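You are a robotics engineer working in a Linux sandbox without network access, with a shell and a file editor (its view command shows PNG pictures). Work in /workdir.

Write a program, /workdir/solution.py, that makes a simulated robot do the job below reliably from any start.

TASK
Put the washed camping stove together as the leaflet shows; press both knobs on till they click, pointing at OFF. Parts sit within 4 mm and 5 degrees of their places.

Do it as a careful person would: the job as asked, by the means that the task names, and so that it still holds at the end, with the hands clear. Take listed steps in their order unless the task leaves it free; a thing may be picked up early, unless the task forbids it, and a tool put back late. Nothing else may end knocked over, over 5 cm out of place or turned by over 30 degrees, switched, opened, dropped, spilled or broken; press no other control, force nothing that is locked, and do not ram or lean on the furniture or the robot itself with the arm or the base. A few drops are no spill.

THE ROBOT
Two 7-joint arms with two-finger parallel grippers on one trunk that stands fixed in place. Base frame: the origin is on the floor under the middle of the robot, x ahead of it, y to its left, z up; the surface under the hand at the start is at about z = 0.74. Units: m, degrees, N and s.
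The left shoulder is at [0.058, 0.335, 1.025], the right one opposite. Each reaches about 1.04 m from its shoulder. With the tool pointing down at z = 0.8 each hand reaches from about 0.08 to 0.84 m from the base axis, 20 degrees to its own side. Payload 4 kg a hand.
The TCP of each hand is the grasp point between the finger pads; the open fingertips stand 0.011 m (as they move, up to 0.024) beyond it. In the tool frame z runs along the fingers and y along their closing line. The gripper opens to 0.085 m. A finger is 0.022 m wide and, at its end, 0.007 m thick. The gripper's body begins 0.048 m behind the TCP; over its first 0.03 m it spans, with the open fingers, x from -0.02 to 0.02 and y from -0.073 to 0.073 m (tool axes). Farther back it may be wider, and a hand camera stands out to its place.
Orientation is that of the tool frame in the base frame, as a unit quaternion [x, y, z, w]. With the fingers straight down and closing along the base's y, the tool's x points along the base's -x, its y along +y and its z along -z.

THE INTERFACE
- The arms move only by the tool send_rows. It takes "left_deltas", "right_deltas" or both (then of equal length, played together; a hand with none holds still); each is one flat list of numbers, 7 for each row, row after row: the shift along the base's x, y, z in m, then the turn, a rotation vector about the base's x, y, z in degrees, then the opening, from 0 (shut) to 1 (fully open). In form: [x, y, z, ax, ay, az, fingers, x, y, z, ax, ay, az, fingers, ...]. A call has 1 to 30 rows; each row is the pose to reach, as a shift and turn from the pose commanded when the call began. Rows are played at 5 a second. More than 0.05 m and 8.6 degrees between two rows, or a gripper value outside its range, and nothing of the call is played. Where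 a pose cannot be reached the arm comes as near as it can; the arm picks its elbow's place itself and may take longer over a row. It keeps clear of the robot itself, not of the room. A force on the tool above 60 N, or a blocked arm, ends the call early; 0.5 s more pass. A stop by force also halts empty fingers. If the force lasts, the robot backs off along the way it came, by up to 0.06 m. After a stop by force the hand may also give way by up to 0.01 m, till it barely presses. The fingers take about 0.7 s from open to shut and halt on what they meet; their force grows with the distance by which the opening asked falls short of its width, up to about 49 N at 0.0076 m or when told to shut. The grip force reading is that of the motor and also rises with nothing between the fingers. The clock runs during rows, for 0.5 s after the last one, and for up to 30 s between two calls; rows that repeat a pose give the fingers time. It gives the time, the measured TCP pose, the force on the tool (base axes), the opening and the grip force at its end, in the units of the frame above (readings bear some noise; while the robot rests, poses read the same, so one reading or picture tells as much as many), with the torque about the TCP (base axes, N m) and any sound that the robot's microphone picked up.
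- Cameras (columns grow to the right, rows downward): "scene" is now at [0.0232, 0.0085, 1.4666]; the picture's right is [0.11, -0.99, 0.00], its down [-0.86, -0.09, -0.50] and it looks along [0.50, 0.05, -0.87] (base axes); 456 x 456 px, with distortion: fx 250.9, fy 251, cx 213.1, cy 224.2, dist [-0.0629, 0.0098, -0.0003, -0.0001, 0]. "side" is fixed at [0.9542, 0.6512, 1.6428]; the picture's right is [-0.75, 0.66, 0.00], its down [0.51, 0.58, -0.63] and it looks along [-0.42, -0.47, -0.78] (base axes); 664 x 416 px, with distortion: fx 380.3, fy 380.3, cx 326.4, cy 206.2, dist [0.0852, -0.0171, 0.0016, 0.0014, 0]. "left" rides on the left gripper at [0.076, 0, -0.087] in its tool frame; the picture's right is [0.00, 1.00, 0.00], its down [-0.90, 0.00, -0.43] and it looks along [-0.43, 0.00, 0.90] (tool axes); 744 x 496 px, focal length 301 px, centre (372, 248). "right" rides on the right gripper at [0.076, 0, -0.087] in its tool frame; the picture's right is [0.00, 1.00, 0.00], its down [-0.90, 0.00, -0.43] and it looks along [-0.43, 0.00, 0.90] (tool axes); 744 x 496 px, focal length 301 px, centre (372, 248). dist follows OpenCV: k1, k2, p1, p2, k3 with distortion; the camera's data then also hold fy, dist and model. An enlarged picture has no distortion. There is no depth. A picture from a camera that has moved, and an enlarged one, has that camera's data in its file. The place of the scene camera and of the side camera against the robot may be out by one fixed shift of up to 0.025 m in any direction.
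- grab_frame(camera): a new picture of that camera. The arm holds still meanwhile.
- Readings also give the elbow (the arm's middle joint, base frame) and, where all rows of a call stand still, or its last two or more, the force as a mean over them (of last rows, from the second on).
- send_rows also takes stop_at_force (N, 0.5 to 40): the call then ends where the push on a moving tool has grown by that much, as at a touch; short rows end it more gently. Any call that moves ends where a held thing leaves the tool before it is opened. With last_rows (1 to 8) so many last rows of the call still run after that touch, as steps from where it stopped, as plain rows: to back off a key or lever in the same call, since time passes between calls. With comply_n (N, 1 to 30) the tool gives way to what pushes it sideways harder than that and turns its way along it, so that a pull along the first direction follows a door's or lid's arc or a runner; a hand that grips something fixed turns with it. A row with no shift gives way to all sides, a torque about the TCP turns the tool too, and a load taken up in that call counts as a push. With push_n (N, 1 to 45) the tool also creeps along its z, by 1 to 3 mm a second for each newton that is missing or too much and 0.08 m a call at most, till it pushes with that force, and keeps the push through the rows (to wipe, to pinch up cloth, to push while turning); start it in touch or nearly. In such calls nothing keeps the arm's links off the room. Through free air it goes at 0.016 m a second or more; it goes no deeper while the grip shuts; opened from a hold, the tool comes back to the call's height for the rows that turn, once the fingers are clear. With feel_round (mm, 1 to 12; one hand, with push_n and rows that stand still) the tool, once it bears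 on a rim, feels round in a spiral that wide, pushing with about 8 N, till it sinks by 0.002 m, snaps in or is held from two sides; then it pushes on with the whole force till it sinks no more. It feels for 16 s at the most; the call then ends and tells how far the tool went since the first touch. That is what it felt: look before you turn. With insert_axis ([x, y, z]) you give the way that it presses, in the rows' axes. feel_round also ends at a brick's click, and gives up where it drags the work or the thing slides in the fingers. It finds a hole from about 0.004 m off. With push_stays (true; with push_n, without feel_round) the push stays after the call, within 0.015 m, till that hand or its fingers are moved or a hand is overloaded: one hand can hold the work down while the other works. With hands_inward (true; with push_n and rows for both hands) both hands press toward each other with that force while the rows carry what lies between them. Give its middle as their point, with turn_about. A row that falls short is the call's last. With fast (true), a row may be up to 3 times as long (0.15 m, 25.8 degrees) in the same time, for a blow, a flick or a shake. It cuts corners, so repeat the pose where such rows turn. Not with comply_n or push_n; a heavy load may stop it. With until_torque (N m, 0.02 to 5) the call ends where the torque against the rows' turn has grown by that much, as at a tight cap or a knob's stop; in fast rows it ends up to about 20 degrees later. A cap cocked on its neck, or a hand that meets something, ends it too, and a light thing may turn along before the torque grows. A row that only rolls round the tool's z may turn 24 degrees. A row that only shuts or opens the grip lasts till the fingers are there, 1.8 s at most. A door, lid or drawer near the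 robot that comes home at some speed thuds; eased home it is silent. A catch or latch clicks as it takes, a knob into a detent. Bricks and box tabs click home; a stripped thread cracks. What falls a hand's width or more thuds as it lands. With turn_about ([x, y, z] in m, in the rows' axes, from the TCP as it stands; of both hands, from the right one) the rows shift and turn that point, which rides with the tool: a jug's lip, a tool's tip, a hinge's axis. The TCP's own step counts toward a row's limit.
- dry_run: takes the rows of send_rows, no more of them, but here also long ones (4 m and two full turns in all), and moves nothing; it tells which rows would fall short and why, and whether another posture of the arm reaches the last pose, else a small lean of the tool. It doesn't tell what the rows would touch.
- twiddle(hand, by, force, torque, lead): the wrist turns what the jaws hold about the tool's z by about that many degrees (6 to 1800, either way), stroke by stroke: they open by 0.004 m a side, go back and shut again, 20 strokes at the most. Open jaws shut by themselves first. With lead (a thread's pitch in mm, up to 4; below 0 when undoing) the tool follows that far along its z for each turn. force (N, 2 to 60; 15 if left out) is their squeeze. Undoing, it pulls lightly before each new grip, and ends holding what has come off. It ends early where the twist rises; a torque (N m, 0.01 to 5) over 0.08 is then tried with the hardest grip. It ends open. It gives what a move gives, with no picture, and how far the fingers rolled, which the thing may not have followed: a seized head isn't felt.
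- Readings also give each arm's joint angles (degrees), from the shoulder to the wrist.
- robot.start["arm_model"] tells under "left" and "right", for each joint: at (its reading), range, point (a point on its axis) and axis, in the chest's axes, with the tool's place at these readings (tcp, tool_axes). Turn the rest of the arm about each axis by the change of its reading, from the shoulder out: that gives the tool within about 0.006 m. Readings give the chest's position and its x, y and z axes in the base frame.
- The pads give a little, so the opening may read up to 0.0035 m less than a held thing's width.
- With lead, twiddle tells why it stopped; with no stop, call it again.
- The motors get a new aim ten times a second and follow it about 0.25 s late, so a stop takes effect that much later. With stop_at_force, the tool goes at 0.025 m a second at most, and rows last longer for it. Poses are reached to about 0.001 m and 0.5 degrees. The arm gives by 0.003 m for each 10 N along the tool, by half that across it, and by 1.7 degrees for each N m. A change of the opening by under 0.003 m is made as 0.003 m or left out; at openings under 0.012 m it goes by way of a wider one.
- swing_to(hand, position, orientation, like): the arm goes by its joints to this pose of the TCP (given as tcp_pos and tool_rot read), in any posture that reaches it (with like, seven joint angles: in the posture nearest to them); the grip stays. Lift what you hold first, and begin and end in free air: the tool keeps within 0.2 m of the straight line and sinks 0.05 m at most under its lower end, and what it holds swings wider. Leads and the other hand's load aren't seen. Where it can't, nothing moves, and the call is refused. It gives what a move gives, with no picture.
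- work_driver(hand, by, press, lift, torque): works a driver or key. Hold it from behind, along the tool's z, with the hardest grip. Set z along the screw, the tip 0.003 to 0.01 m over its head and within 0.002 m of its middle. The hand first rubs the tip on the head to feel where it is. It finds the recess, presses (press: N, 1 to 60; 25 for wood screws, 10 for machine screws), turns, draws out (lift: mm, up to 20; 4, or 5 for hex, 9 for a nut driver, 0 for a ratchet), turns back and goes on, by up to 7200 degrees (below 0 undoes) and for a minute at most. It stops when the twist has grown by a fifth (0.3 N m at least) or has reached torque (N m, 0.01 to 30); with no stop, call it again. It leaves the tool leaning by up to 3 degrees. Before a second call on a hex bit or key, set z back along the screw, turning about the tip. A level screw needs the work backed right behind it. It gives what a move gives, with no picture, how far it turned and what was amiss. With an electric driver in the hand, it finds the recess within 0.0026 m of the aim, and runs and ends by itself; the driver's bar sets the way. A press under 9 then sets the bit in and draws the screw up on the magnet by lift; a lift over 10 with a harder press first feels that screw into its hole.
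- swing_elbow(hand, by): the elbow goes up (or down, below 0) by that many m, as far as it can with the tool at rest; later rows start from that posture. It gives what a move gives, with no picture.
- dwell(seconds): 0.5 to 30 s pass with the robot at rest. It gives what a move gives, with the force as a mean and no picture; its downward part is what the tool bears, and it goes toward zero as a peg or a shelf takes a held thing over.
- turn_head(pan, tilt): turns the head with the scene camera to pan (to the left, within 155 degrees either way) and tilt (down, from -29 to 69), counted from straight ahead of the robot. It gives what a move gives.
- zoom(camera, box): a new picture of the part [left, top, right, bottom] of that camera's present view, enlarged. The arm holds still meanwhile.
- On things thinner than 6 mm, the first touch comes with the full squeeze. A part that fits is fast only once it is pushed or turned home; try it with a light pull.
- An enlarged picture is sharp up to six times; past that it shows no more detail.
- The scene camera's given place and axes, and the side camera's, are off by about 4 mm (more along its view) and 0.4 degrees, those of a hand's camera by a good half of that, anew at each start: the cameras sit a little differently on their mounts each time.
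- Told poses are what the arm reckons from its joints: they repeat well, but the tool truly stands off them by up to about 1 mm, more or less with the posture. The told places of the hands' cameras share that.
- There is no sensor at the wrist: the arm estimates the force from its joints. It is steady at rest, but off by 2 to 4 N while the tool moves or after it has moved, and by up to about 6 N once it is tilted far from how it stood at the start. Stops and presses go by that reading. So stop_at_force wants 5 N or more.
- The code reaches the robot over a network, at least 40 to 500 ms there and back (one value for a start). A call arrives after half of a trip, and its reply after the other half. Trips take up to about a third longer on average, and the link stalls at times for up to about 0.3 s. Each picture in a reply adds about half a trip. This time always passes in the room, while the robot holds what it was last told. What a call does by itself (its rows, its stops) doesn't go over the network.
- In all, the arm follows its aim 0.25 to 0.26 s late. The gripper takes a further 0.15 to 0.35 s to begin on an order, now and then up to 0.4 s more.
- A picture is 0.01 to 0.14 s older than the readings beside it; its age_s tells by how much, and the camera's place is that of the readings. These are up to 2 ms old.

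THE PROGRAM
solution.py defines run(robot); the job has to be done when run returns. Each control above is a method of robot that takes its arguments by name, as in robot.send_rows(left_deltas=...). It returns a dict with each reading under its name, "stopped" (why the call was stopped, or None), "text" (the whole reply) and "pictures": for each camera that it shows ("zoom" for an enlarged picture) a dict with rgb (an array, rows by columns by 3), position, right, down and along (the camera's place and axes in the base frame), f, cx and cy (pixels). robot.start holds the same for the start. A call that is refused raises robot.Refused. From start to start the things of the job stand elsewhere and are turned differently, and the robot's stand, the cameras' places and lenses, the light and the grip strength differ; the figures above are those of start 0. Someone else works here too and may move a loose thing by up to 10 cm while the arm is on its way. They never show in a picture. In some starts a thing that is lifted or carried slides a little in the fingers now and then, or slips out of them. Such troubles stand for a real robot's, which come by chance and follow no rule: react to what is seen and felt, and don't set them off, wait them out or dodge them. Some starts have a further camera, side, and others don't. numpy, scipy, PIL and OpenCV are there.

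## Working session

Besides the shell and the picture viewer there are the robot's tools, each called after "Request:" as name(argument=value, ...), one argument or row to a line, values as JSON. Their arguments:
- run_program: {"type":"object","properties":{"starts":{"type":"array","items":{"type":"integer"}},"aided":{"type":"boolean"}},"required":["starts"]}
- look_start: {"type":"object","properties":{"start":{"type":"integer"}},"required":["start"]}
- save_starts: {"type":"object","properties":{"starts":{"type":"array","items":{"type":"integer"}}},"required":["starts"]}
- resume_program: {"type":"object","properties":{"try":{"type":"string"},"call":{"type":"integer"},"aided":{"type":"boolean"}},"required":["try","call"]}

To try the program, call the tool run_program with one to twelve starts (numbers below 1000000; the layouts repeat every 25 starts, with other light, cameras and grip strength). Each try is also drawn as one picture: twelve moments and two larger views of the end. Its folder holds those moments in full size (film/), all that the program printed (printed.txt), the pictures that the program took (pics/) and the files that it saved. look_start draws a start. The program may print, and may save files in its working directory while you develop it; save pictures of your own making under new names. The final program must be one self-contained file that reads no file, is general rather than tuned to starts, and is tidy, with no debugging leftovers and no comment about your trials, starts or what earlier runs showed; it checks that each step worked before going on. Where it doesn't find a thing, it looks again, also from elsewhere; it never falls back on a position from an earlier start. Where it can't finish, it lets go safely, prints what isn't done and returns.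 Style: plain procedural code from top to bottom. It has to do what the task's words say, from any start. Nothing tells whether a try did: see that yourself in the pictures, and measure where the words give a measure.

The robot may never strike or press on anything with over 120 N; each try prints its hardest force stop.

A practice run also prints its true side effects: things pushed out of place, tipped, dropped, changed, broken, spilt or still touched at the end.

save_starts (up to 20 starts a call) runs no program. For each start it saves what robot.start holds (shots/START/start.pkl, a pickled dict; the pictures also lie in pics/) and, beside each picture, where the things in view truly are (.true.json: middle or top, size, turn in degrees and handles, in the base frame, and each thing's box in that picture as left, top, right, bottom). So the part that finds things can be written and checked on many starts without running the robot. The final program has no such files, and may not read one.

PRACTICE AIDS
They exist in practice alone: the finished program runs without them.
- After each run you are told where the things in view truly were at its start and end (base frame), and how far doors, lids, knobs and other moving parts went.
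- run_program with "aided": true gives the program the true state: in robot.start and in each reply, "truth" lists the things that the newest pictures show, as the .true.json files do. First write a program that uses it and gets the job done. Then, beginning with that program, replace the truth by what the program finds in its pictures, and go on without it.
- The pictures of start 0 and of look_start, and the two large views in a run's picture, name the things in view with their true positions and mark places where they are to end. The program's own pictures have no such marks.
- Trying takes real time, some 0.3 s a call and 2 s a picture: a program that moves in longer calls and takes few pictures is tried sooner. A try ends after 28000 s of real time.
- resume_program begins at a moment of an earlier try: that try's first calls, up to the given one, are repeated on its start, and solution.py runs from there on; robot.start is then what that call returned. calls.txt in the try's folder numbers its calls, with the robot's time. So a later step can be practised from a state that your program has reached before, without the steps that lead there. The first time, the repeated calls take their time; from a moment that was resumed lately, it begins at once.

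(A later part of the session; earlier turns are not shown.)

```bash
cd /workdir && cat src/f_find.py
```

```text
# ---------------------------------------------------------------- finding things

def set_up(robot):
    """Note how the arms and their cameras are built, and list the parts in the leaflet's order."""
    world.robot, world.reading = robot, robot.start
    world.opening = {hand: FULL_OPENING for hand in HANDS}
    world.wrist_sense, world.camera, world.stove, world.table_edge, world.carried = {}, {}, None, None, None
    world.leaflet_edges, world.awkward = {1: 320.0, -1: 320.0}, {hand: [] for hand in HANDS}
    for hand in HANDS:
        model, shot = robot.start["arm_model"][hand], robot.start["pictures"][hand]
        world.wrist_sense[hand] = -np.sign(np.dot(model["axis"][6], model["tool_axes"][2]))
        told = shift(*np.multiply(shot["position"], 1000))
        told[:3, :3] = Rotation.from_matrix(np.c_[shot["right"], shot["down"], shot["along"]]).as_matrix()
        world.camera[hand] = Record(mount=inv(tool_pose(hand)) @ told, focus=shot["f"], calibrated=False,
                                    size=np.array(shot["rgb"].shape[1::-1]),
                                    tint=np.median(warmth_of(shot["rgb"].astype(float))))
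    pairs = ([DRIP] * 2, BODIES, FLAMES, CAPS, [PAN] * 2, [KNOB] * 2, [SHIELD] * 2)
    world.parts = [Record(kind=kind, side=side, pose=None, last_seen=None, home=None, done=False, tries=0)
                   for pair in pairs for kind, side in zip(pair, (1, -1))]


def calibrate(hand):
    """Find from the open finger pads how the camera truly sits on the hand."""
    camera, shape = world.camera[hand], finger_shape(grip_width(hand))
    picture = take_picture(hand, place_of(tool_pose(hand) @ shift(z=-5)), 45)
    picture.free[3:-3, 3:-3] = 1
    steps = np.mgrid[-6:6.1:0.75, -7.5:7.6:0.75, -14:14.1:2].reshape(3, -1).T @ camera.mount[:3, :3].T
    fit = locate(shape, picture, picture.tool @ motion(np.c_[steps, 0 * steps]), 0.75, (5, 5, 5, 0.2, 0.2, 0.2))
    if fit.quality > 0.6:
        camera.mount, camera.calibrated = inv(fit.pose) @ picture.pose, True


def overview(offset=0):
    """Pictures of the whole table from both hands."""
    pictures = []
    for hand in HANDS:
        unwind(hand)
        rise(hand, 40)
        world.opening[hand] = FULL_OPENING
    rows = ((500, 12), (620, 18), (740, 28))
    for y, (x, lean) in [(450, row) for row in rows] + [(160, row) for row in rows[::-1]]:
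        travel({hand: [shift(x + offset, (y + offset) * SIDE[hand], TABLE + 420) @ stance(lean) @ shift(*-CAMERA_PLACE)]
                for hand in HANDS})
        for hand in HANDS:
            if not world.camera[hand].calibrated:
                calibrate(hand)
            pictures.append(take_picture(hand))
    for hand in HANDS:
        world.camera[hand].tint = np.percentile(np.concatenate(
            [warmth_of(picture.colour)[picture.free > 0] for picture in pictures if picture.hand == hand]), 75)
    return pictures


def find_stove(pictures):
    """Note where the stove and the table's front edge are; tells whether the pictures show the stove."""
    fits = []
    for picture in pictures:
        if abs(picture.pose[1, 3]) < 300:
            rough = best_poses(STOVE, [picture], sweep(STOVE, picture, DECK, 3, range(-12, 13, 3)), 4, 1, 1)[0]
            fits.append(locate(STOVE, picture, poses_round(rough.pose, 4.5, 1.5, (-1, 0, 1)), 1.5, (5, 5, 3, 0, 0, 3)))
    fits = [fit for fit in fits if fit.quality > 0.55]
    if not fits:
        return False
    best = max(fits, key=lambda fit: fit.quality)
    steps = [step_of(inv(best.pose) @ fit.pose) for fit in fits if gap_between(fit.pose, best.pose) < 6]
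    pose = best.pose @ motion(np.median(steps, axis=0))
    stove = frame((*place_of(pose)[:2], DECK), yaw_of(pose))
    if world.stove is None or gap_between(stove, world.stove) > 3.5 or angle_between(stove, world.stove) > 1.3:
        for part in world.parts:
            if part.done:
                part.pose = stove @ inv(world.stove) @ part.pose
        world.stove = stove
    if world.table_edge is None:
        lines = poses_round(stove @ shift(-300, 0, TABLE - DECK), (130, 0), 1)
        world.table_edge = best_poses(TABLE_EDGE, pictures, lines, 1.5, 1, 1)[0].pose[0, 3]
    return True


def candidates(kind, pictures, count):
    """The best fits of such a part standing on the table."""
    level, grain, turns = (TABLE + 4, 4, range(0, 180, 5)) if kind is SHIELD else (TABLE, 2, (0,))
    rough = []
    for picture in pictures:
        poses = sweep(kind.outline, picture, level, grain, turns)
        rough += best_poses(kind.outline, [picture], poses, 1.5 * grain, count, kind.radius)
    rough = [fit for fit in rough if not on_stove(fit.pose, 10)]
    chosen = []
    for fit in sorted(rough, key=lambda fit: -fit.score):
        if len(chosen) < 2 * count and sum(gap_between(fit.pose, other.pose) < kind.radius for other in chosen) < 2:
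            chosen.append(fit)
    return [pin_down(kind, fit.picture, fit.pose, 5, 1.5) for fit in chosen]


def spacing(kind):
    """The room that such a part takes for itself round its middle."""
    return 18 if kind is SHIELD else 0.75 * kind.radius


def find_parts(pictures):
    """Give each missing part the best fit that no other part has."""
    missing = [part for part in world.parts if part.pose is None]
    fits = [(kind, fit) for kind in KINDS if any(part.kind is kind for part in missing)
            for fit in candidates(kind, pictures, kind.count + 2)]
    for kind, fit in sorted(fits, key=lambda pair: -pair[1].quality):
        waiting = [part for part in missing if part.kind is kind and part.pose is None]
        taken = any(gap_between(part.pose, fit.pose) < spacing(kind) + spacing(part.kind)
                    for part in world.parts if part.pose is not None)
        if waiting and not taken and fit.quality > 0.62:
            part = max(waiting, key=lambda part: part.side * (fit.pose[1, 3] - world.stove[1, 3]))
            part.pose = fit.pose
    for kind in KINDS:
        pair = [part for part in missing if part.kind is kind and part.pose is not None]
        if len(pair) == 2 and pair[0].pose[1, 3] < pair[1].pose[1, 3]:
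            pair[0].pose, pair[1].pose = pair[1].pose, pair[0].pose
    for part in missing:
        if part.pose is not None and (part.home is None or part.kind is SHIELD):
            part.home = part.pose


def survey():
    """Find the stove and all parts whose place is not known, from other viewpoints too if need be."""
    for offset in (0, 50, -30):
        pictures = overview(offset)
        if find_stove(pictures) or world.stove is not None:
            find_parts(pictures)
            if all(part.pose is not None for part in world.parts):
                return
    if world.stove is None:
        raise Trouble("the stove was not found")


def look_down_on(spot, height, aside=0, slant=0):
    """A picture from above, from a little aside or slanting, taken by the hand that gets there best."""
    views, leans = [], np.arange(5, 46, 5)
    stances = [shift(-height * np.tan(np.radians(lean - 11)), aside, height) @ stance(lean) for lean in leans]
    for hand in HANDS:
        tools = frame(spot, bearing(hand, spot)) @ np.array(stances) @ shift(*-CAMERA_PLACE)
        costs = strain(hand, tools) + crowding(tools, FULL_OPENING, obstacles(None, shift()))
        costs += np.abs(leans - 12 - slant) / 8
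        views.append((costs.min() + abs(spot[1] - SHOULDER[hand][1]) / 500, hand, tools[costs.argmin()]))
    _, hand, tool = min(views, key=lambda view: view[0])
    get_ready(hand)
    world.opening[hand] = FULL_OPENING
    move(hand, tool)
    return take_picture(hand)


def landings(kind, spot, reach, count=200000):
    """Poses in which a part may have come to rest round the spot: on a face, on its side, or leaning."""
    pick = np.random.default_rng(0)
    usual = (90,) if kind is SHIELD else (0, 90, 180) if can_roll(kind) else (0,)
    leaning = (0, 0, 18) if can_roll(kind) else (0, 15, 45)
    tilt = pick.choice(usual, count) + pick.normal(size=count) * pick.choice(leaning, count)
    spin = pick.normal(size=count) * pick.choice((0, 0, 12) if kind is SHIELD else (180,), count)
    poses, angles = np.tile(np.eye(4), (count, 1, 1)), np.c_[pick.uniform(0, 360, count), tilt, spin]
    poses[:, :3, :3] = Rotation.from_euler("ZXZ", angles, degrees=True).as_matrix()
    poses[:, :2, 3] = spot[:2] + reach * pick.normal(size=(count, 2))
    ground = np.where(on_stove(poses, -5), DECK + pick.uniform(0, 22, count), TABLE + pick.choice((0, 0, 0, 6), count))
    poses = poses @ shift(z=-kind.height / 2)
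    poses[:, 2, 3] += ground - heights_of(kind, poses).min(axis=1)
    return poses


def has_room(kind, poses):
    """For each pose, whether such a part could be there: neither under the ground nor where another one is.

    A shield stays up only where something backs it, and does not land on its top edge.
    """
    middles, heights = poses @ shift(z=kind.height / 2), heights_of(kind, poses)
    free = heights.min(axis=1) > np.where(on_stove(middles), DECK - 12, TABLE - 4)
    if kind is SHIELD:
        backed = room_at(place_of(middles) * (1, 1, 0), None) < 45
        free &= (backed | (heights.max(axis=1) < TABLE + 20)) & (poses[:, 2, 2] > -0.6)
    for other in world.parts:
        if other.pose is not None:
            apart = 7 if other.done and other.kind is not kind else kind.height / 2 + 10
            free &= norm(place_of(middles) - middle_of(other.kind, other.pose), axis=1) > apart
    return free


def find_tumbled(kind, pictures, poses):
    """The pose, in any attitude, at which all the pictures show such a part best; or None."""
    middle = shift(z=kind.height / 2)
    for narrowing, count in ((1, 60), (0.75, 30), (0.55, 12), (0.4, 6), (0.4, 1)):
        grain, poses = narrowing * (2 + kind.radius / 14), poses[has_room(kind, poses)]
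        if len(poses) == 0:
            return None
        fits = best_poses(kind.solid, pictures, poses, grain, count, grain)
        spread = np.repeat((0.7 * grain, 0.8 * np.degrees(grain / kind.radius)), 3)
        poses = np.concatenate([scatter(fit.pose @ middle, spread, 9000 // count) for fit in fits]) @ inv(middle)
    return fits[0].pose if fits[0].score > 0.45 else None


def confirm(kind, hand, pose):
    """The fit of a part at this pose in an enlarged picture; one that rests on the table is fitted as doing so."""
    picture = take_picture(hand, middle_of(kind, pose), kind.radius + 20)
    fit = pin_tumbled(kind, picture, pose)
    heights = heights_of(kind, fit.pose) - TABLE
    if kind is SHIELD and heights.max() < 10:
        spread = (3, 0, 3, 0, 2, 0)
        return locate(kind.solid, picture, scatter(laid_flat(fit.pose), spread, 1000), 1.2, spread)
    if kind is not SHIELD and heights.min() < 8 and tilt_of(fit.pose) < 20:
        level = pin_down(kind, picture, frame((*middle_of(kind, fit.pose)[:2], TABLE), yaw_of(fit.pose)), 4, 1.2)
        if level.quality > fit.quality - 0.05:
            return level
    if can_roll(kind) and heights.min() < 8 and tilt_of(fit.pose) > 160:
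        lying = frame((*middle_of(kind, fit.pose)[:2], TABLE)) @ turned_over(kind)
        level = locate(kind.solid, picture, poses_round(lying, 4, 1.2), 1.2, (4, 4, 0.4, 0, 0, 0))
        if level.quality > fit.quality - 0.08:
            return level
    if heights.min() < 3:
        ray = middle_of(kind, fit.pose) - place_of(picture.pose)
        fit.pose = shift(*-heights.min() * ray / ray[2]) @ fit.pose
    return fit


def search(part):
    """Find a part again that is not where it was: near there however it lies, or else standing anywhere."""
    if part.last_seen is not None:
        kind, spot = part.kind, np.r_[place_of(part.last_seen)[:2], TABLE]
        pictures = [look_down_on(spot, 320, aside, slant) for aside, slant in ((-120, 0), (0, 25), (120, 0))]
        find_parts(pictures)
        standing = np.empty((0, 4, 4)) if part.pose is None else scatter(part.pose, (2, 1, 1, 2, 1, 1), 1000)
        if kind is SHIELD and len(standing) and best_poses(SHEET, pictures, standing, 1.5, 1, 1)[0].score > 0.55:
            return
        part.pose = None
        for reach, aside, slant in ((55, 70, 0), (140, -50, 20)):
            guess = find_tumbled(kind, pictures, np.concatenate([standing, landings(kind, spot, reach)]))
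            if guess is not None:
                outward = np.sign(guess[1, 3] - world.stove[1, 3])
                view = look_down_on(middle_of(kind, guess), 260, aside * outward, slant)
                fit = confirm(kind, view.hand, guess)
                if fit.quality > 0.6 and has_room(kind, fit.pose[None])[0]:
                    part.pose = fit.pose
                    return
    part.tries += MOST_TRIES // 4
    survey()


def lose(part, last_seen):
    part.pose, part.last_seen, part.done = None, last_seen, False
```

```bash
cd /workdir && cat src/g_job.py
```

```text
# ---------------------------------------------------------------- the steps of the job

def stack_on(side):
    """The burner's parts that are on so far, from the body upward."""
    return [part for part in world.parts if part.done and part.side == side and part.kind in BODIES + FLAMES + CAPS]


def holds(hand, kind):
    return max(kind.width - 3.5, 1) < grip_width(hand) < kind.width + 5


def look_closely(hand, part):
    """Measure anew where the part stands before the fingers; one that has tumbled shows better from above."""
    kind, pose = part.kind, part.pose
    if upright_on_table(pose) and tilt_of(pose) < 0.01:
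        fit = pin_down(kind, take_picture(hand, middle_of(kind, pose), kind.radius + 25), pose, 12, 1.2)
        if fit.quality < 0.68:
            lose(part, pose)
            raise Trouble("it is not where it was")
        part.pose = part.home = fit.pose


def take(part, choose_way):
    """Pick the part up, choosing the way anew if it turns out to lie differently; returns that way."""
    for _ in range(3):
        way = choose_way()
        if way is None:
            lose(part, part.pose)
            raise Trouble("no hand can take it where it lies")
        kind, hand, expected = part.kind, way.hand, part.pose
        tool = expected @ way.grasp
        back = shift(z=kind.height - way.hold[2] + 15) if tilt_of(expected) < 10 else shift(*-45 * tool[:3, 2])
        get_ready(hand)
        world.opening[hand] = kind.width + 2 * kind.gap
        cross_to(hand, shift(z=max(sag_of(hand, back @ tool), 0)) @ back @ tool)
        move(hand, back @ tool, pace=25)
        look_closely(hand, part)
        if gap_between(part.pose, expected) < 6 and angle_between(part.pose, expected) < 12:
            break
    else:
        raise Trouble("it does not stay in place")
    tool = part.pose @ way.grasp
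    settle(hand, back @ tool, 0.8)
    feel_along(hand, place_of(tool) - place_of(tool_pose(hand)), 10, 5)
    if norm(place_of(tool) - place_of(tool_pose(hand))) < (3 if upright_on_table(part.pose) else 5):
        set_grip(hand, 0)
        if holds(hand, kind):
            way.held = inv(tool_pose(hand)) @ part.pose
            way.held[1, 3] = inv(way.grasp)[1, 3]
            world.carried = way
            return way
        set_grip(hand, kind.width + 2 * kind.gap)
    move(hand, back @ tool, pace=25)
    lose(part, part.pose)
    raise Trouble("the fingers missed it")


def look_in_hand(way):
    """Measure how the part sits in the fingers now."""
    kind, tool = way.part.kind, tool_pose(way.hand)
    if not holds(way.hand, kind):
        raise Trouble("it is not in the fingers")
    if kind is not SHIELD:
        picture = take_picture(way.hand, middle_of(kind, tool @ way.held), kind.radius + 18)
        tilt = 1.2 if can_roll(kind) else 2.5
        fit = pin_loosely(kind, picture, tool @ way.held, (2, 2, 3, tilt, tilt), in_hand=True)
        if fit.quality < 0.55:
            raise Trouble("it can't be made out in the fingers")
        way.held = inv(tool) @ fit.pose


def look_at_seat(part, hand):
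    """The part's seat, measured on what it is to sit on."""
    kind, seat, stack = part.kind, seat_of(part), stack_on(part.side)
    if kind is KNOB or kind is SHIELD or not stack:
        shape, height = SPINDLE if kind is KNOB else CHANNEL if kind is SHIELD else JET, 0
    else:
        shape, height = stack[-1].kind.shape, stack[-1].kind.seat
    base = seat @ shift(z=height - kind.seat)
    picture = take_picture(hand, place_of(base @ shift(z=10)), np.abs(shape.edges[:, 0, :2]).max() + 18)
    spread = (2, 2, 0.4, 0, 0, 0.3 if kind is SHIELD else 0)
    fit = locate(shape, picture, poses_round(base, 5.6, 0.7), 0.8, spread, base)
    if fit.quality < 0.6:
        raise Trouble("its seat is not to be seen")
    # The cap has the play of all that is under it, the body only its own.
    middle = (place_of(fit.pose) + place_of(stack[0].pose)) / 2 if kind is PAN else place_of(fit.pose)
    return frame((*middle[:2], seat[2, 3]), yaw_of(fit.pose))


def put_on_seat(way):
    """Carry the part to its seat and lower it till it is down on it; returns the seat as it was seen."""
    part, kind, hand = way.part, way.part.kind, way.hand
    aside = (-40 - 2 * min(way.lean, 45), 25 * part.side) if kind is SHIELD else (-60, 0)
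    aside = np.subtract(aside, (way.hold[0], 0.85 * way.hold[1]))
    for nudge in ((0, 0), (0, 0), (1, 0), (-1, 0), (0, 1), (0, -1)):
        rise(hand)
        tool = aloft(hand, seat_of(part) @ way.spin @ inv(way.held))
        cross_to(hand, shift(*turn("z", heading_of(tool))[:2, :2] @ aside) @ tool, pace=30)
        look_in_hand(way)
        seat = look_at_seat(part, hand)
        tool = seat @ shift(*np.multiply(nudge, (3 if kind is SHIELD else 1, 1))) @ way.spin @ inv(way.held)
        ready = shift(z=kind.entry + 7) @ tool
        move(hand, aloft(hand, tool), ready, pace=25)
        settle(hand, ready, 0.35)
        feel_down(hand, kind.entry + 14, 8)
        if tool_pose(hand)[2, 3] - tool[2, 3] < (10 if kind is SHIELD else 2.2):
            return seat
    raise Trouble("it does not go down on its seat")


def put_on_table(way, pose):
    """Set the held part down gently in this pose, away from its seat."""
    hand, kind, tool = way.hand, way.part.kind, pose @ inv(way.held)
    rise(hand)
    cross_to(hand, aloft(hand, tool), pace=30)
    move(hand, shift(z=kind.entry + 10) @ tool, pace=25)
    # The force reading of a leaning tool may stop it in free air.
    for _ in range(3):
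        if tool_pose(hand)[2, 3] > tool[2, 3] + 3:
            feel_down(hand, tool_pose(hand)[2, 3] - tool[2, 3] + 8, 8)
    let_go(hand, kind)
    lose(way.part, pose)


def let_go(hand, kind):
    set_grip(hand, max(13, kind.width + 8))
    world.carried = None
    rise(hand, 12)


def check_seat(part, hand, seat):
    """Look whether the part sits as it should, and note where it is."""
    kind = part.kind
    picture = take_picture(hand, middle_of(kind, seat), kind.radius + 25)
    fit = pin_loosely(kind, picture, seat, (3, 1, 2, 3, 1) if kind is SHIELD else (2, 2, 1.5, 1.5, 1.5))
    off = step_of(inv(seat) @ fit.pose)
    seated = (fit.quality > 0.55 and norm(off[:3]) < (5 if kind is SHIELD else 3.5) and abs(off[5]) < 3.5
              and tilt_of(fit.pose) < (7 if kind is SHIELD else 3.5))
    part.pose = fit.pose if seated else seat
    return seated


def press_knob(part, hand):
    """Press the knob down with the shut fingertips, harder and harder, till it clicks."""
    top = seat_of(part)[2, 3] + KNOB.height
    tool = frame((*place_of(part.pose)[:2], top + tip_length(0)), bearing(hand, place_of(part.pose))) @ stance(0)
    world.opening[hand] = 0
    move(hand, aloft(hand, tool), shift(z=8) @ tool, pace=25)
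    settle(hand, shift(z=8) @ tool, 0.5)
    rest = push_on(hand)
    feel_down(hand, 14, 6, 2)
    while not world.reading.get("heard") and push_on(hand) - rest < 50 and tool_pose(hand)[2, 3] > tool[2, 3] - 5:
        if play({hand: [shift(z=-1.5) @ tool_pose(hand)] * 2}):
            break
    clicked = world.reading.get("heard")
    rise(hand, 8)
    if not clicked:
        raise Trouble("it does not click")


def shove(part, fingers, start, poses, force=0):
    """Lead the fingertips from the start through the poses, pressing down with the force, to move a shield."""
    way = plan(part, start, poses[-1], kind=fingers)
    lose(part, frame(middle_of(SHIELD, part.pose)))
    if way is None:
        raise Trouble("no hand can move it where it lies")
    hand, tool = way.hand, start @ way.grasp
    get_ready(hand)
    world.opening[hand] = fingers.width
    cross_to(hand, aloft(hand, tool))
    move(hand, shift(z=12) @ tool, pace=25)
    feel_down(hand, 24 if force else 12, 8)
    touching = inv(start) @ tool_pose(hand)
    travel({hand: [pose @ touching for pose in poses]}, 12, **({"push_n": force} if force else {}))
    part.last_seen = poses[-1] @ inv(start) @ part.last_seen
    # Spread fingertips that leave the shield may be taken for a slip, which ends the first rise early.
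    play({hand: way_to(hand, [aloft(hand, tool_pose(hand))], 25.0)})
    rise(hand)


def work_to_edge(part):
    """One step toward having the end of a lying shield stand out over the table's edge: a slide or a turn."""
    goal, spot = plan_overhang(part), clear_spot(part)
    start = frame(middle_of(SHIELD, part.pose) - (0, 0, 1.5), yaw_of(part.pose) + 90)
    free = room_at(place_of(start), part) > 105 and start[0, 3] > world.table_edge + 70
    if goal and goal.angle and (free or gap_between(start, frame(spot)) < 25):
        # It follows the turn only while it slides, so the fingertips go round in small circles.
        angle = np.clip(1.05 * goal.angle, -75, 75)
        poses = [shift(14 * sin(45 * step), 14 * cos(45 * step)) @ start @ turn("z", angle * step / 24)
                 for step in range(1, 24)]
        shove(part, SPREAD_TIPS, start, poses + [start @ turn("z", angle)], 14)
    else:
        steps = plan_slide(part, goal.place if goal and not goal.angle else spot)
        shove(part, SHUT_TIPS, start, [shift(*step) @ start for step in steps], 14)


def push_forward(part):
    """Push a shield that leans on the stove along its length, till its end stands out before the stove."""
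    pose = part.pose if part.pose[0, 0] > 0 else part.pose @ turn("z", 180)
    behind = place_of(inv(world.stove) @ pose)[0] + 105
    start = frame((*place_of(pose @ shift(95, 0, 10))[:2], heights_of(SHIELD, pose).min() + 4), yaw_of(pose))
    shove(part, SHUT_TIPS, start, [start @ shift(-12 - max(behind, 30))])


def fit_part(part):
    """Take the part, put it on its seat and see that it sits; a knob is then pressed home."""
    way = take(part, lambda: plan(part, part.pose, seat_of(part)))
    hand, seat = way.hand, put_on_seat(way)
    part.pose = seat
    let_go(hand, part.kind)
    if part.kind is SHIELD:
        move(hand, shift(y=-70 * part.side, z=30) @ tool_pose(hand))
    part.done = check_seat(part, hand, seat)
    if part.done and part.kind is KNOB:
        part.done = False
        press_knob(part, hand)
        part.done = check_seat(part, hand, seat @ shift(z=-1))
    if not part.done:
        lose(part, seat)
        raise Trouble("it does not sit right")


def attend_to(part):
    """Do the next thing that this part needs."""
    if part.pose is None:
        search(part)
    elif upright_on_table(part.pose):
        fit_part(part)
    elif part.kind is not SHIELD:
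        way = take(part, lambda: plan_rescue(part))
        put_on_table(way, way.goal @ way.spin)
    elif plan(part, part.pose, seat_of(part)):
        fit_part(part)
    elif abs(part.pose[2, 1]) > 0.75 and not on_stove(part.pose):
        work_to_edge(part)
    else:
        push_forward(part)


def free_hand():
    """Put what a hand still holds back on the table, or note where it has fallen."""
    way = world.carried
    try:
        if holds(way.hand, way.part.kind):
            put_on_table(way, way.goal @ way.spin if not on_stove(way.goal) else way.part.home)
    except Trouble as trouble:
        print(f"The {name_of(way.part)}: {trouble}")
    if world.carried:
        if holds(way.hand, way.part.kind):
            feel_down(way.hand, tool_pose(way.hand)[2, 3] - TABLE, 8, 10)
            set_grip(way.hand, way.part.kind.width + 12)
        world.carried = None
        lose(way.part, tool_pose(way.hand) @ way.held)
        world.robot.dwell(seconds=1)


def inspect(side):
    """Look from above whether the uppermost parts on this side are still in place."""
    done = [part for part in world.parts if part.done and part.side == side]
    burner = [part for part in done if part.kind not in (KNOB, SHIELD)]
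    doubtful = [part for part in done if part.kind in (PAN, KNOB, SHIELD)]
    doubtful += [part for part in burner if part.kind is not PAN][-1:]
    for aside in (0, -70 * side):
        picture = look_down_on(place_of(world.stove @ shift(-30, 90 * side)), 270, aside)
        if aside:
            find_stove([picture])
        doubtful = [part for part in doubtful if not check_seat(part, picture.hand, part.pose)]
        if not doubtful:
            break
    for part in doubtful:
        print(f"The {name_of(part)} is out of place.")
        lose(part, part.pose)
        if part.kind not in (KNOB, SHIELD):
            # What lies over it has to come off again.
            burner[-1].done = False
    return not doubtful


def name_of(part):
    return f"{part.kind.name} ({'left' if part.side > 0 else 'right'})"


def work_through():
    """Fit the parts in their order till all are on and have been seen to stay so.

    Parts that have gone astray come first, and after any trouble near the stove what is on it is looked over.
    """
    unsure = set()
    while True:
        waiting = [part for part in world.parts if not part.done]
        astray = [part for part in waiting if part.pose is not None and not upright_on_table(part.pose)]
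        astray += [part for part in waiting if part.pose is None and part.last_seen is not None and not astray]
        if unsure and not astray:
            side = unsure.pop()
            try:
                if not inspect(side):
                    unsure.add(side)
            except Trouble as trouble:
                print(f"The stove could not be looked over: {trouble}")
            continue
        if not waiting:
            return
        part = astray[-1] if astray else waiting[0]
        part.tries += 1
        if part.tries > MOST_TRIES:
            raise Trouble(f"Giving up on the {name_of(part)}.")
        try:
            attend_to(part)
            if all(part.done for part in world.parts):
                unsure = {1, -1}
        except (Trouble, world.robot.Refused) as trouble:
            print(f"The {name_of(part)}: {trouble}")
            if any(on_stove(tool_pose(hand), 60) for hand in HANDS):
                unsure.add(part.side)
            if world.carried:
                free_hand()


def run(robot):
    """Do the job, take the hands clear and tell what is left undone."""
    set_up(robot)
    try:
        survey()
        work_through()
    except (Trouble, robot.Refused) as trouble:
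        print(trouble)
    for hand in HANDS:
        try:
            park(hand)
        except Trouble as trouble:
            print(f"The {hand} hand could not be parked: {trouble}")
    left = [name_of(part) for part in world.parts if not part.done]
    print("Not done: " + ", ".join(left) if left else "The stove is put together.")
```

```bash
cd /workdir && ./build.sh clean && awk 'length>120' solution.py; python3 -m pyflakes solution.py 2>/dev/null; wc -l solution.py; cat sdrop.sh; cat res.sh; cat sl.sh; cat src/z_log.py; ls runs | tail -30
```

```text
1617 solution.py
#!/bin/sh
cd /workdir; ./drop.sh "$1" "$2"; cat dev/autosnap.py >> solution.py; echo "_SNAPS=('034_*','041_*'); MOST_TRIES=${3:-24}" >> solution.py; python3 -m py_compile solution.py
#!/bin/sh
cd /workdir; ./build.sh; cat dev/snap.py >> solution.py; echo "_SNAP=('$1',$2)" >> solution.py
#!/bin/sh
for r in "$@"; do for f in /workdir/runs/$r*/log.txt; do echo "#### $f"; grep -v -e '^found' -e tumbled -e '^-- call' -e 'down in shove' -e SWING -e '  low' -e '^  hand' -e '^stove' -e 'check .* ok' $f | sed 's/; the commanded pose is now the measured one//; s/array//g; s/hand out of reach, approached as far as the arm can//; s/(1 is at the shoulder)//' | cut -c1-230; done; done


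import os as _os, pickle as _pk, sys as _sys, time as _time
np.set_printoptions(suppress=True,precision=1,linewidth=200)
_J=[]; _prepare=prepare; _n=[0]; _run=run; _calls=[0]
_TN={'knob':'stove knob'}
def _true(kind,near):
    T=getattr(world,'truth',None) or []
    c=[t for t in T if t['name']==_TN.get(kind.name,kind.name)]
    if not c: return ''
    t=min(c,key=lambda t:norm(np.array(t['centre'][:2])*1e3-place_of(near)[:2]))
    e=middle_of(kind,near)-np.array(t['centre'])*1e3
    return 'err %s'%e+(' yaw %.1f'%wrap(yaw_of(near)-t['yaw']-(45 if kind is PAN else 90),kind.symmetry) if kind.symmetry>10 else '')+' tilt %.1f/%s'%(tilt_of(near),t['tilt'])
class _Spy:
    def __init__(s,r): s._r=r; s.start=r.start; s.Refused=r.Refused
    def __getattr__(s,k):
        def f(**kw):
            _calls[0]+=1; r=getattr(s._r,k)(**kw)
            if r.get('pictures'):
                T=r.get('truth'); world.truth=T['things'] if isinstance(T,dict) else T
            for l in r['text'].split('\n'):
                if 'heard' in l: print('   [%s (%r) at %s in %s]'%(l,r.get('heard'),r.get('clock'),_sys._getframe(2).f_code.co_name))
            if k=='swing_to': print('   SWING',kw['hand'],world.reading[kw['hand']+'_joint angles'],'->',r[kw['hand']+'_joint angles'])
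            for h in HANDS:
                if h+'_joint angles' in r: _J.append(r[h+'_joint angles'])
            if k=='send_rows' and 'short' in r['text']: print('   SHORT',[l for l in r['text'].split('\n') if 'short' in l][:2],[(h,r[h+'_joint angles'],np.round(np.multiply(r[h+'_tcp_pos'],1e3))) for h in HANDS if h+'_deltas' in kw])
            if r.get('stopped') and 'stop_at_force' not in kw: print('   STOPPED',r['stopped'],r.get('clock'),[(h,np.round(np.multiply(r[h+'_tcp_pos'],1e3))) for h in HANDS if h+'_deltas' in kw])
            return r
        return f
def _stack():
    f=_sys._getframe(1); names=[]; part=None
    while f:
        if f.f_code.co_name[0] not in '_<' and f.f_globals is globals(): names.append(f.f_code.co_name)
        if part is None and f.f_code.co_name in ('attend_to','fit_part','search','check_seat') : part=f.f_locals.get('part')
        f=f.f_back
    return names,part
def prepare(shot,hand,tool,opening):
    d={k:v for k,v in shot.items() if k!='rgb'}; d['png']=cv2.imencode('.png',shot['rgb'])[1]
    names,part=_stack()
    tag=names[2]+(' '+part.kind.name if part else '')
    state=dict(camera={h:vars(c).copy() for h,c in world.camera.items()},stove=world.stove,edge=world.table_edge,parts=[(p.pose,p.home,p.done) for p in world.parts],part=part and [p is part for p in world.parts].index(True),held=getattr(world,'carried',None) and world.carried.held)
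    _pk.dump(dict(shot=d,hand=hand,tool=tool,opening=opening,truth=getattr(world,'truth',None),tag=tag,clock=world.reading['clock'],state=state),open('pic%03d.pkl'%_n[0],'wb')); _n[0]+=1
    return _prepare(shot,hand,tool,opening)
def _wrap(name,after):
    fn=globals()[name]
    def _g(*a,**k):
        r=fn(*a,**k); after(r,*a); return r
    globals()[name]=_g
_last=[None]
_wrap('locate',lambda r,*a:_last.__setitem__(0,r))
def _q(): return '#%03d q%.2f'%(_n[0]-1,_last[0].quality)
_wrap('calibrate',lambda r,h:print('calib',h,_q(),place_of(world.camera[h].mount)))
_wrap('find_stove',lambda r,p:print('stove',r,None if world.stove is None else (place_of(world.stove),round(yaw_of(world.stove),2),round(world.table_edge-world.stove[0,3],1)),[round(c.tint,2) for c in world.camera.values()]))
_wrap('find_parts',lambda r,p:print('found #%03d'%(_n[0]-1),'; '.join('%s %s'%(''.join(w[0] for w in q.kind.name.split()),'MISSING' if q.pose is None else place_of(q.pose)[:2].round()) for q in world.parts if not q.done)))
def _ws(r): return r and (r.hand,'lean %.0f'%r.lean,'cost %.1f'%r.cost)
_take=take
def take(part,choose):
    def _c():
        r=choose(); print('==',name_of(part),'t=%.0f'%world.reading['clock'],_ws(r),'' if upright_on_table(part.pose) else 'TILT %.0f goal %s'%(tilt_of(part.pose),r and round(tilt_of(r.goal@r.spin)))); return r
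    return _take(part,_c)
_wrap('plan_overhang',lambda r,p:print('== overhang from',middle_of(SHIELD,p.pose).round(),'top %.0f'%np.degrees(np.arctan2(p.pose[1,2],p.pose[0,2])),r and (round(float(r.cost),1),r.place.round(),round(r.angle))))
_wrap('shove',lambda r,p,f,s,ps,*a:print('  shoved',f.name,a,[step_of(inv(frame(place_of(s)))@q)[:2].round().tolist() for q in ps[-3:]],round(wrap(yaw_of(ps[-1])-yaw_of(s)))))
_wrap('find_tumbled',lambda r,k,*a:print('  tumbled',k.name,None if r is None else _true(k,r)))
_wrap('confirm',lambda r,k,h,p:print('  confirm #%03d q%.2f'%(_n[0]-1,r.quality),'stands' if upright_on_table(r.pose) else 'stray',place_of(inv(world.stove)@r.pose).round(),_true(k,r.pose)))
_wrap('look_closely',lambda r,h,p:print('  low',_q(),_true(p.kind,p.pose)))
_wrap('look_in_hand',lambda r,w:print('  hand',_q(),'w %.1f'%grip_width(w.hand),step_of(w.grasp@w.held),_true(w.part.kind,tool_pose(w.hand)@w.held)))
_wrap('look_at_seat',lambda r,p,h:print('  seat',_q(),step_of(inv(seat_of(p))@r)[[0,1,5]]))
_wrap('check_seat',lambda r,p,h,s:print('  check',p.kind.name.replace(' ','_'),_q(),'ok' if r else 'BAD',step_of(inv(s)@_last[0].pose),_true(p.kind,_last[0].pose)))
def _fd(r,h,*a):
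    f=_sys._getframe(2)
    while f.f_code.co_name=='feel_down': f=f.f_back
    L=f.f_locals
    if 'tool' in L: print('  down in',f.f_code.co_name,r,place_of(tool_pose(h))-place_of(L['tool']),'F',world.reading[h+'_force']) if r or f.f_code.co_name!='take' else None
_wrap('feel_along',_fd)
_rise=rise
def rise(hand,*a):
    f=_sys._getframe(1)
    if f.f_code.co_name=='press_knob': print('  pressed',world.reading[hand+'_force'],place_of(tool_pose(hand))-place_of(f.f_locals['tool']))
    return _rise(hand,*a)
_attend=attend_to
def attend_to(part):
    s={k:v for k,v in vars(world).items() if k not in('robot','reading','parts','truth')}
    s['parts']=[{k:v for k,v in vars(p).items() if k!='kind'} for p in world.parts]
    _os.path.exists('snap%04d.pkl'%_calls[0]) or _pk.dump(s,open('snap%04d.pkl'%_calls[0],'wb')); print('-- call',_calls[0],name_of(part))
    return _attend(part)
def run(robot):
    import io,contextlib,traceback
    with open('log.txt','w') as f, contextlib.redirect_stdout(f):
        try: _run(_Spy(robot))
        except Exception: traceback.print_exc(file=f)
        print('JOINTS',np.min(_J,axis=0),np.max(_J,axis=0))
        print('END t=%.0f cpu=%.0f'%(world.reading['clock'],_time.process_time()))
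    print(''.join(open('log.txt').readlines()[-3:]))
038_start425
039_start425
040_start536
040_start537
040_start538
040_start539
040_start540
040_start541
040_start542
040_start543
040_start544
040_start545
040_start546
040_start547
041_start537
042_start537
043_start537
044_start537
045_start537
046_start537
047_start200
048_start201
049_start203
050_start205
051_start200
052_start200
053_start205
054_start203
055_start201
056_start200
```

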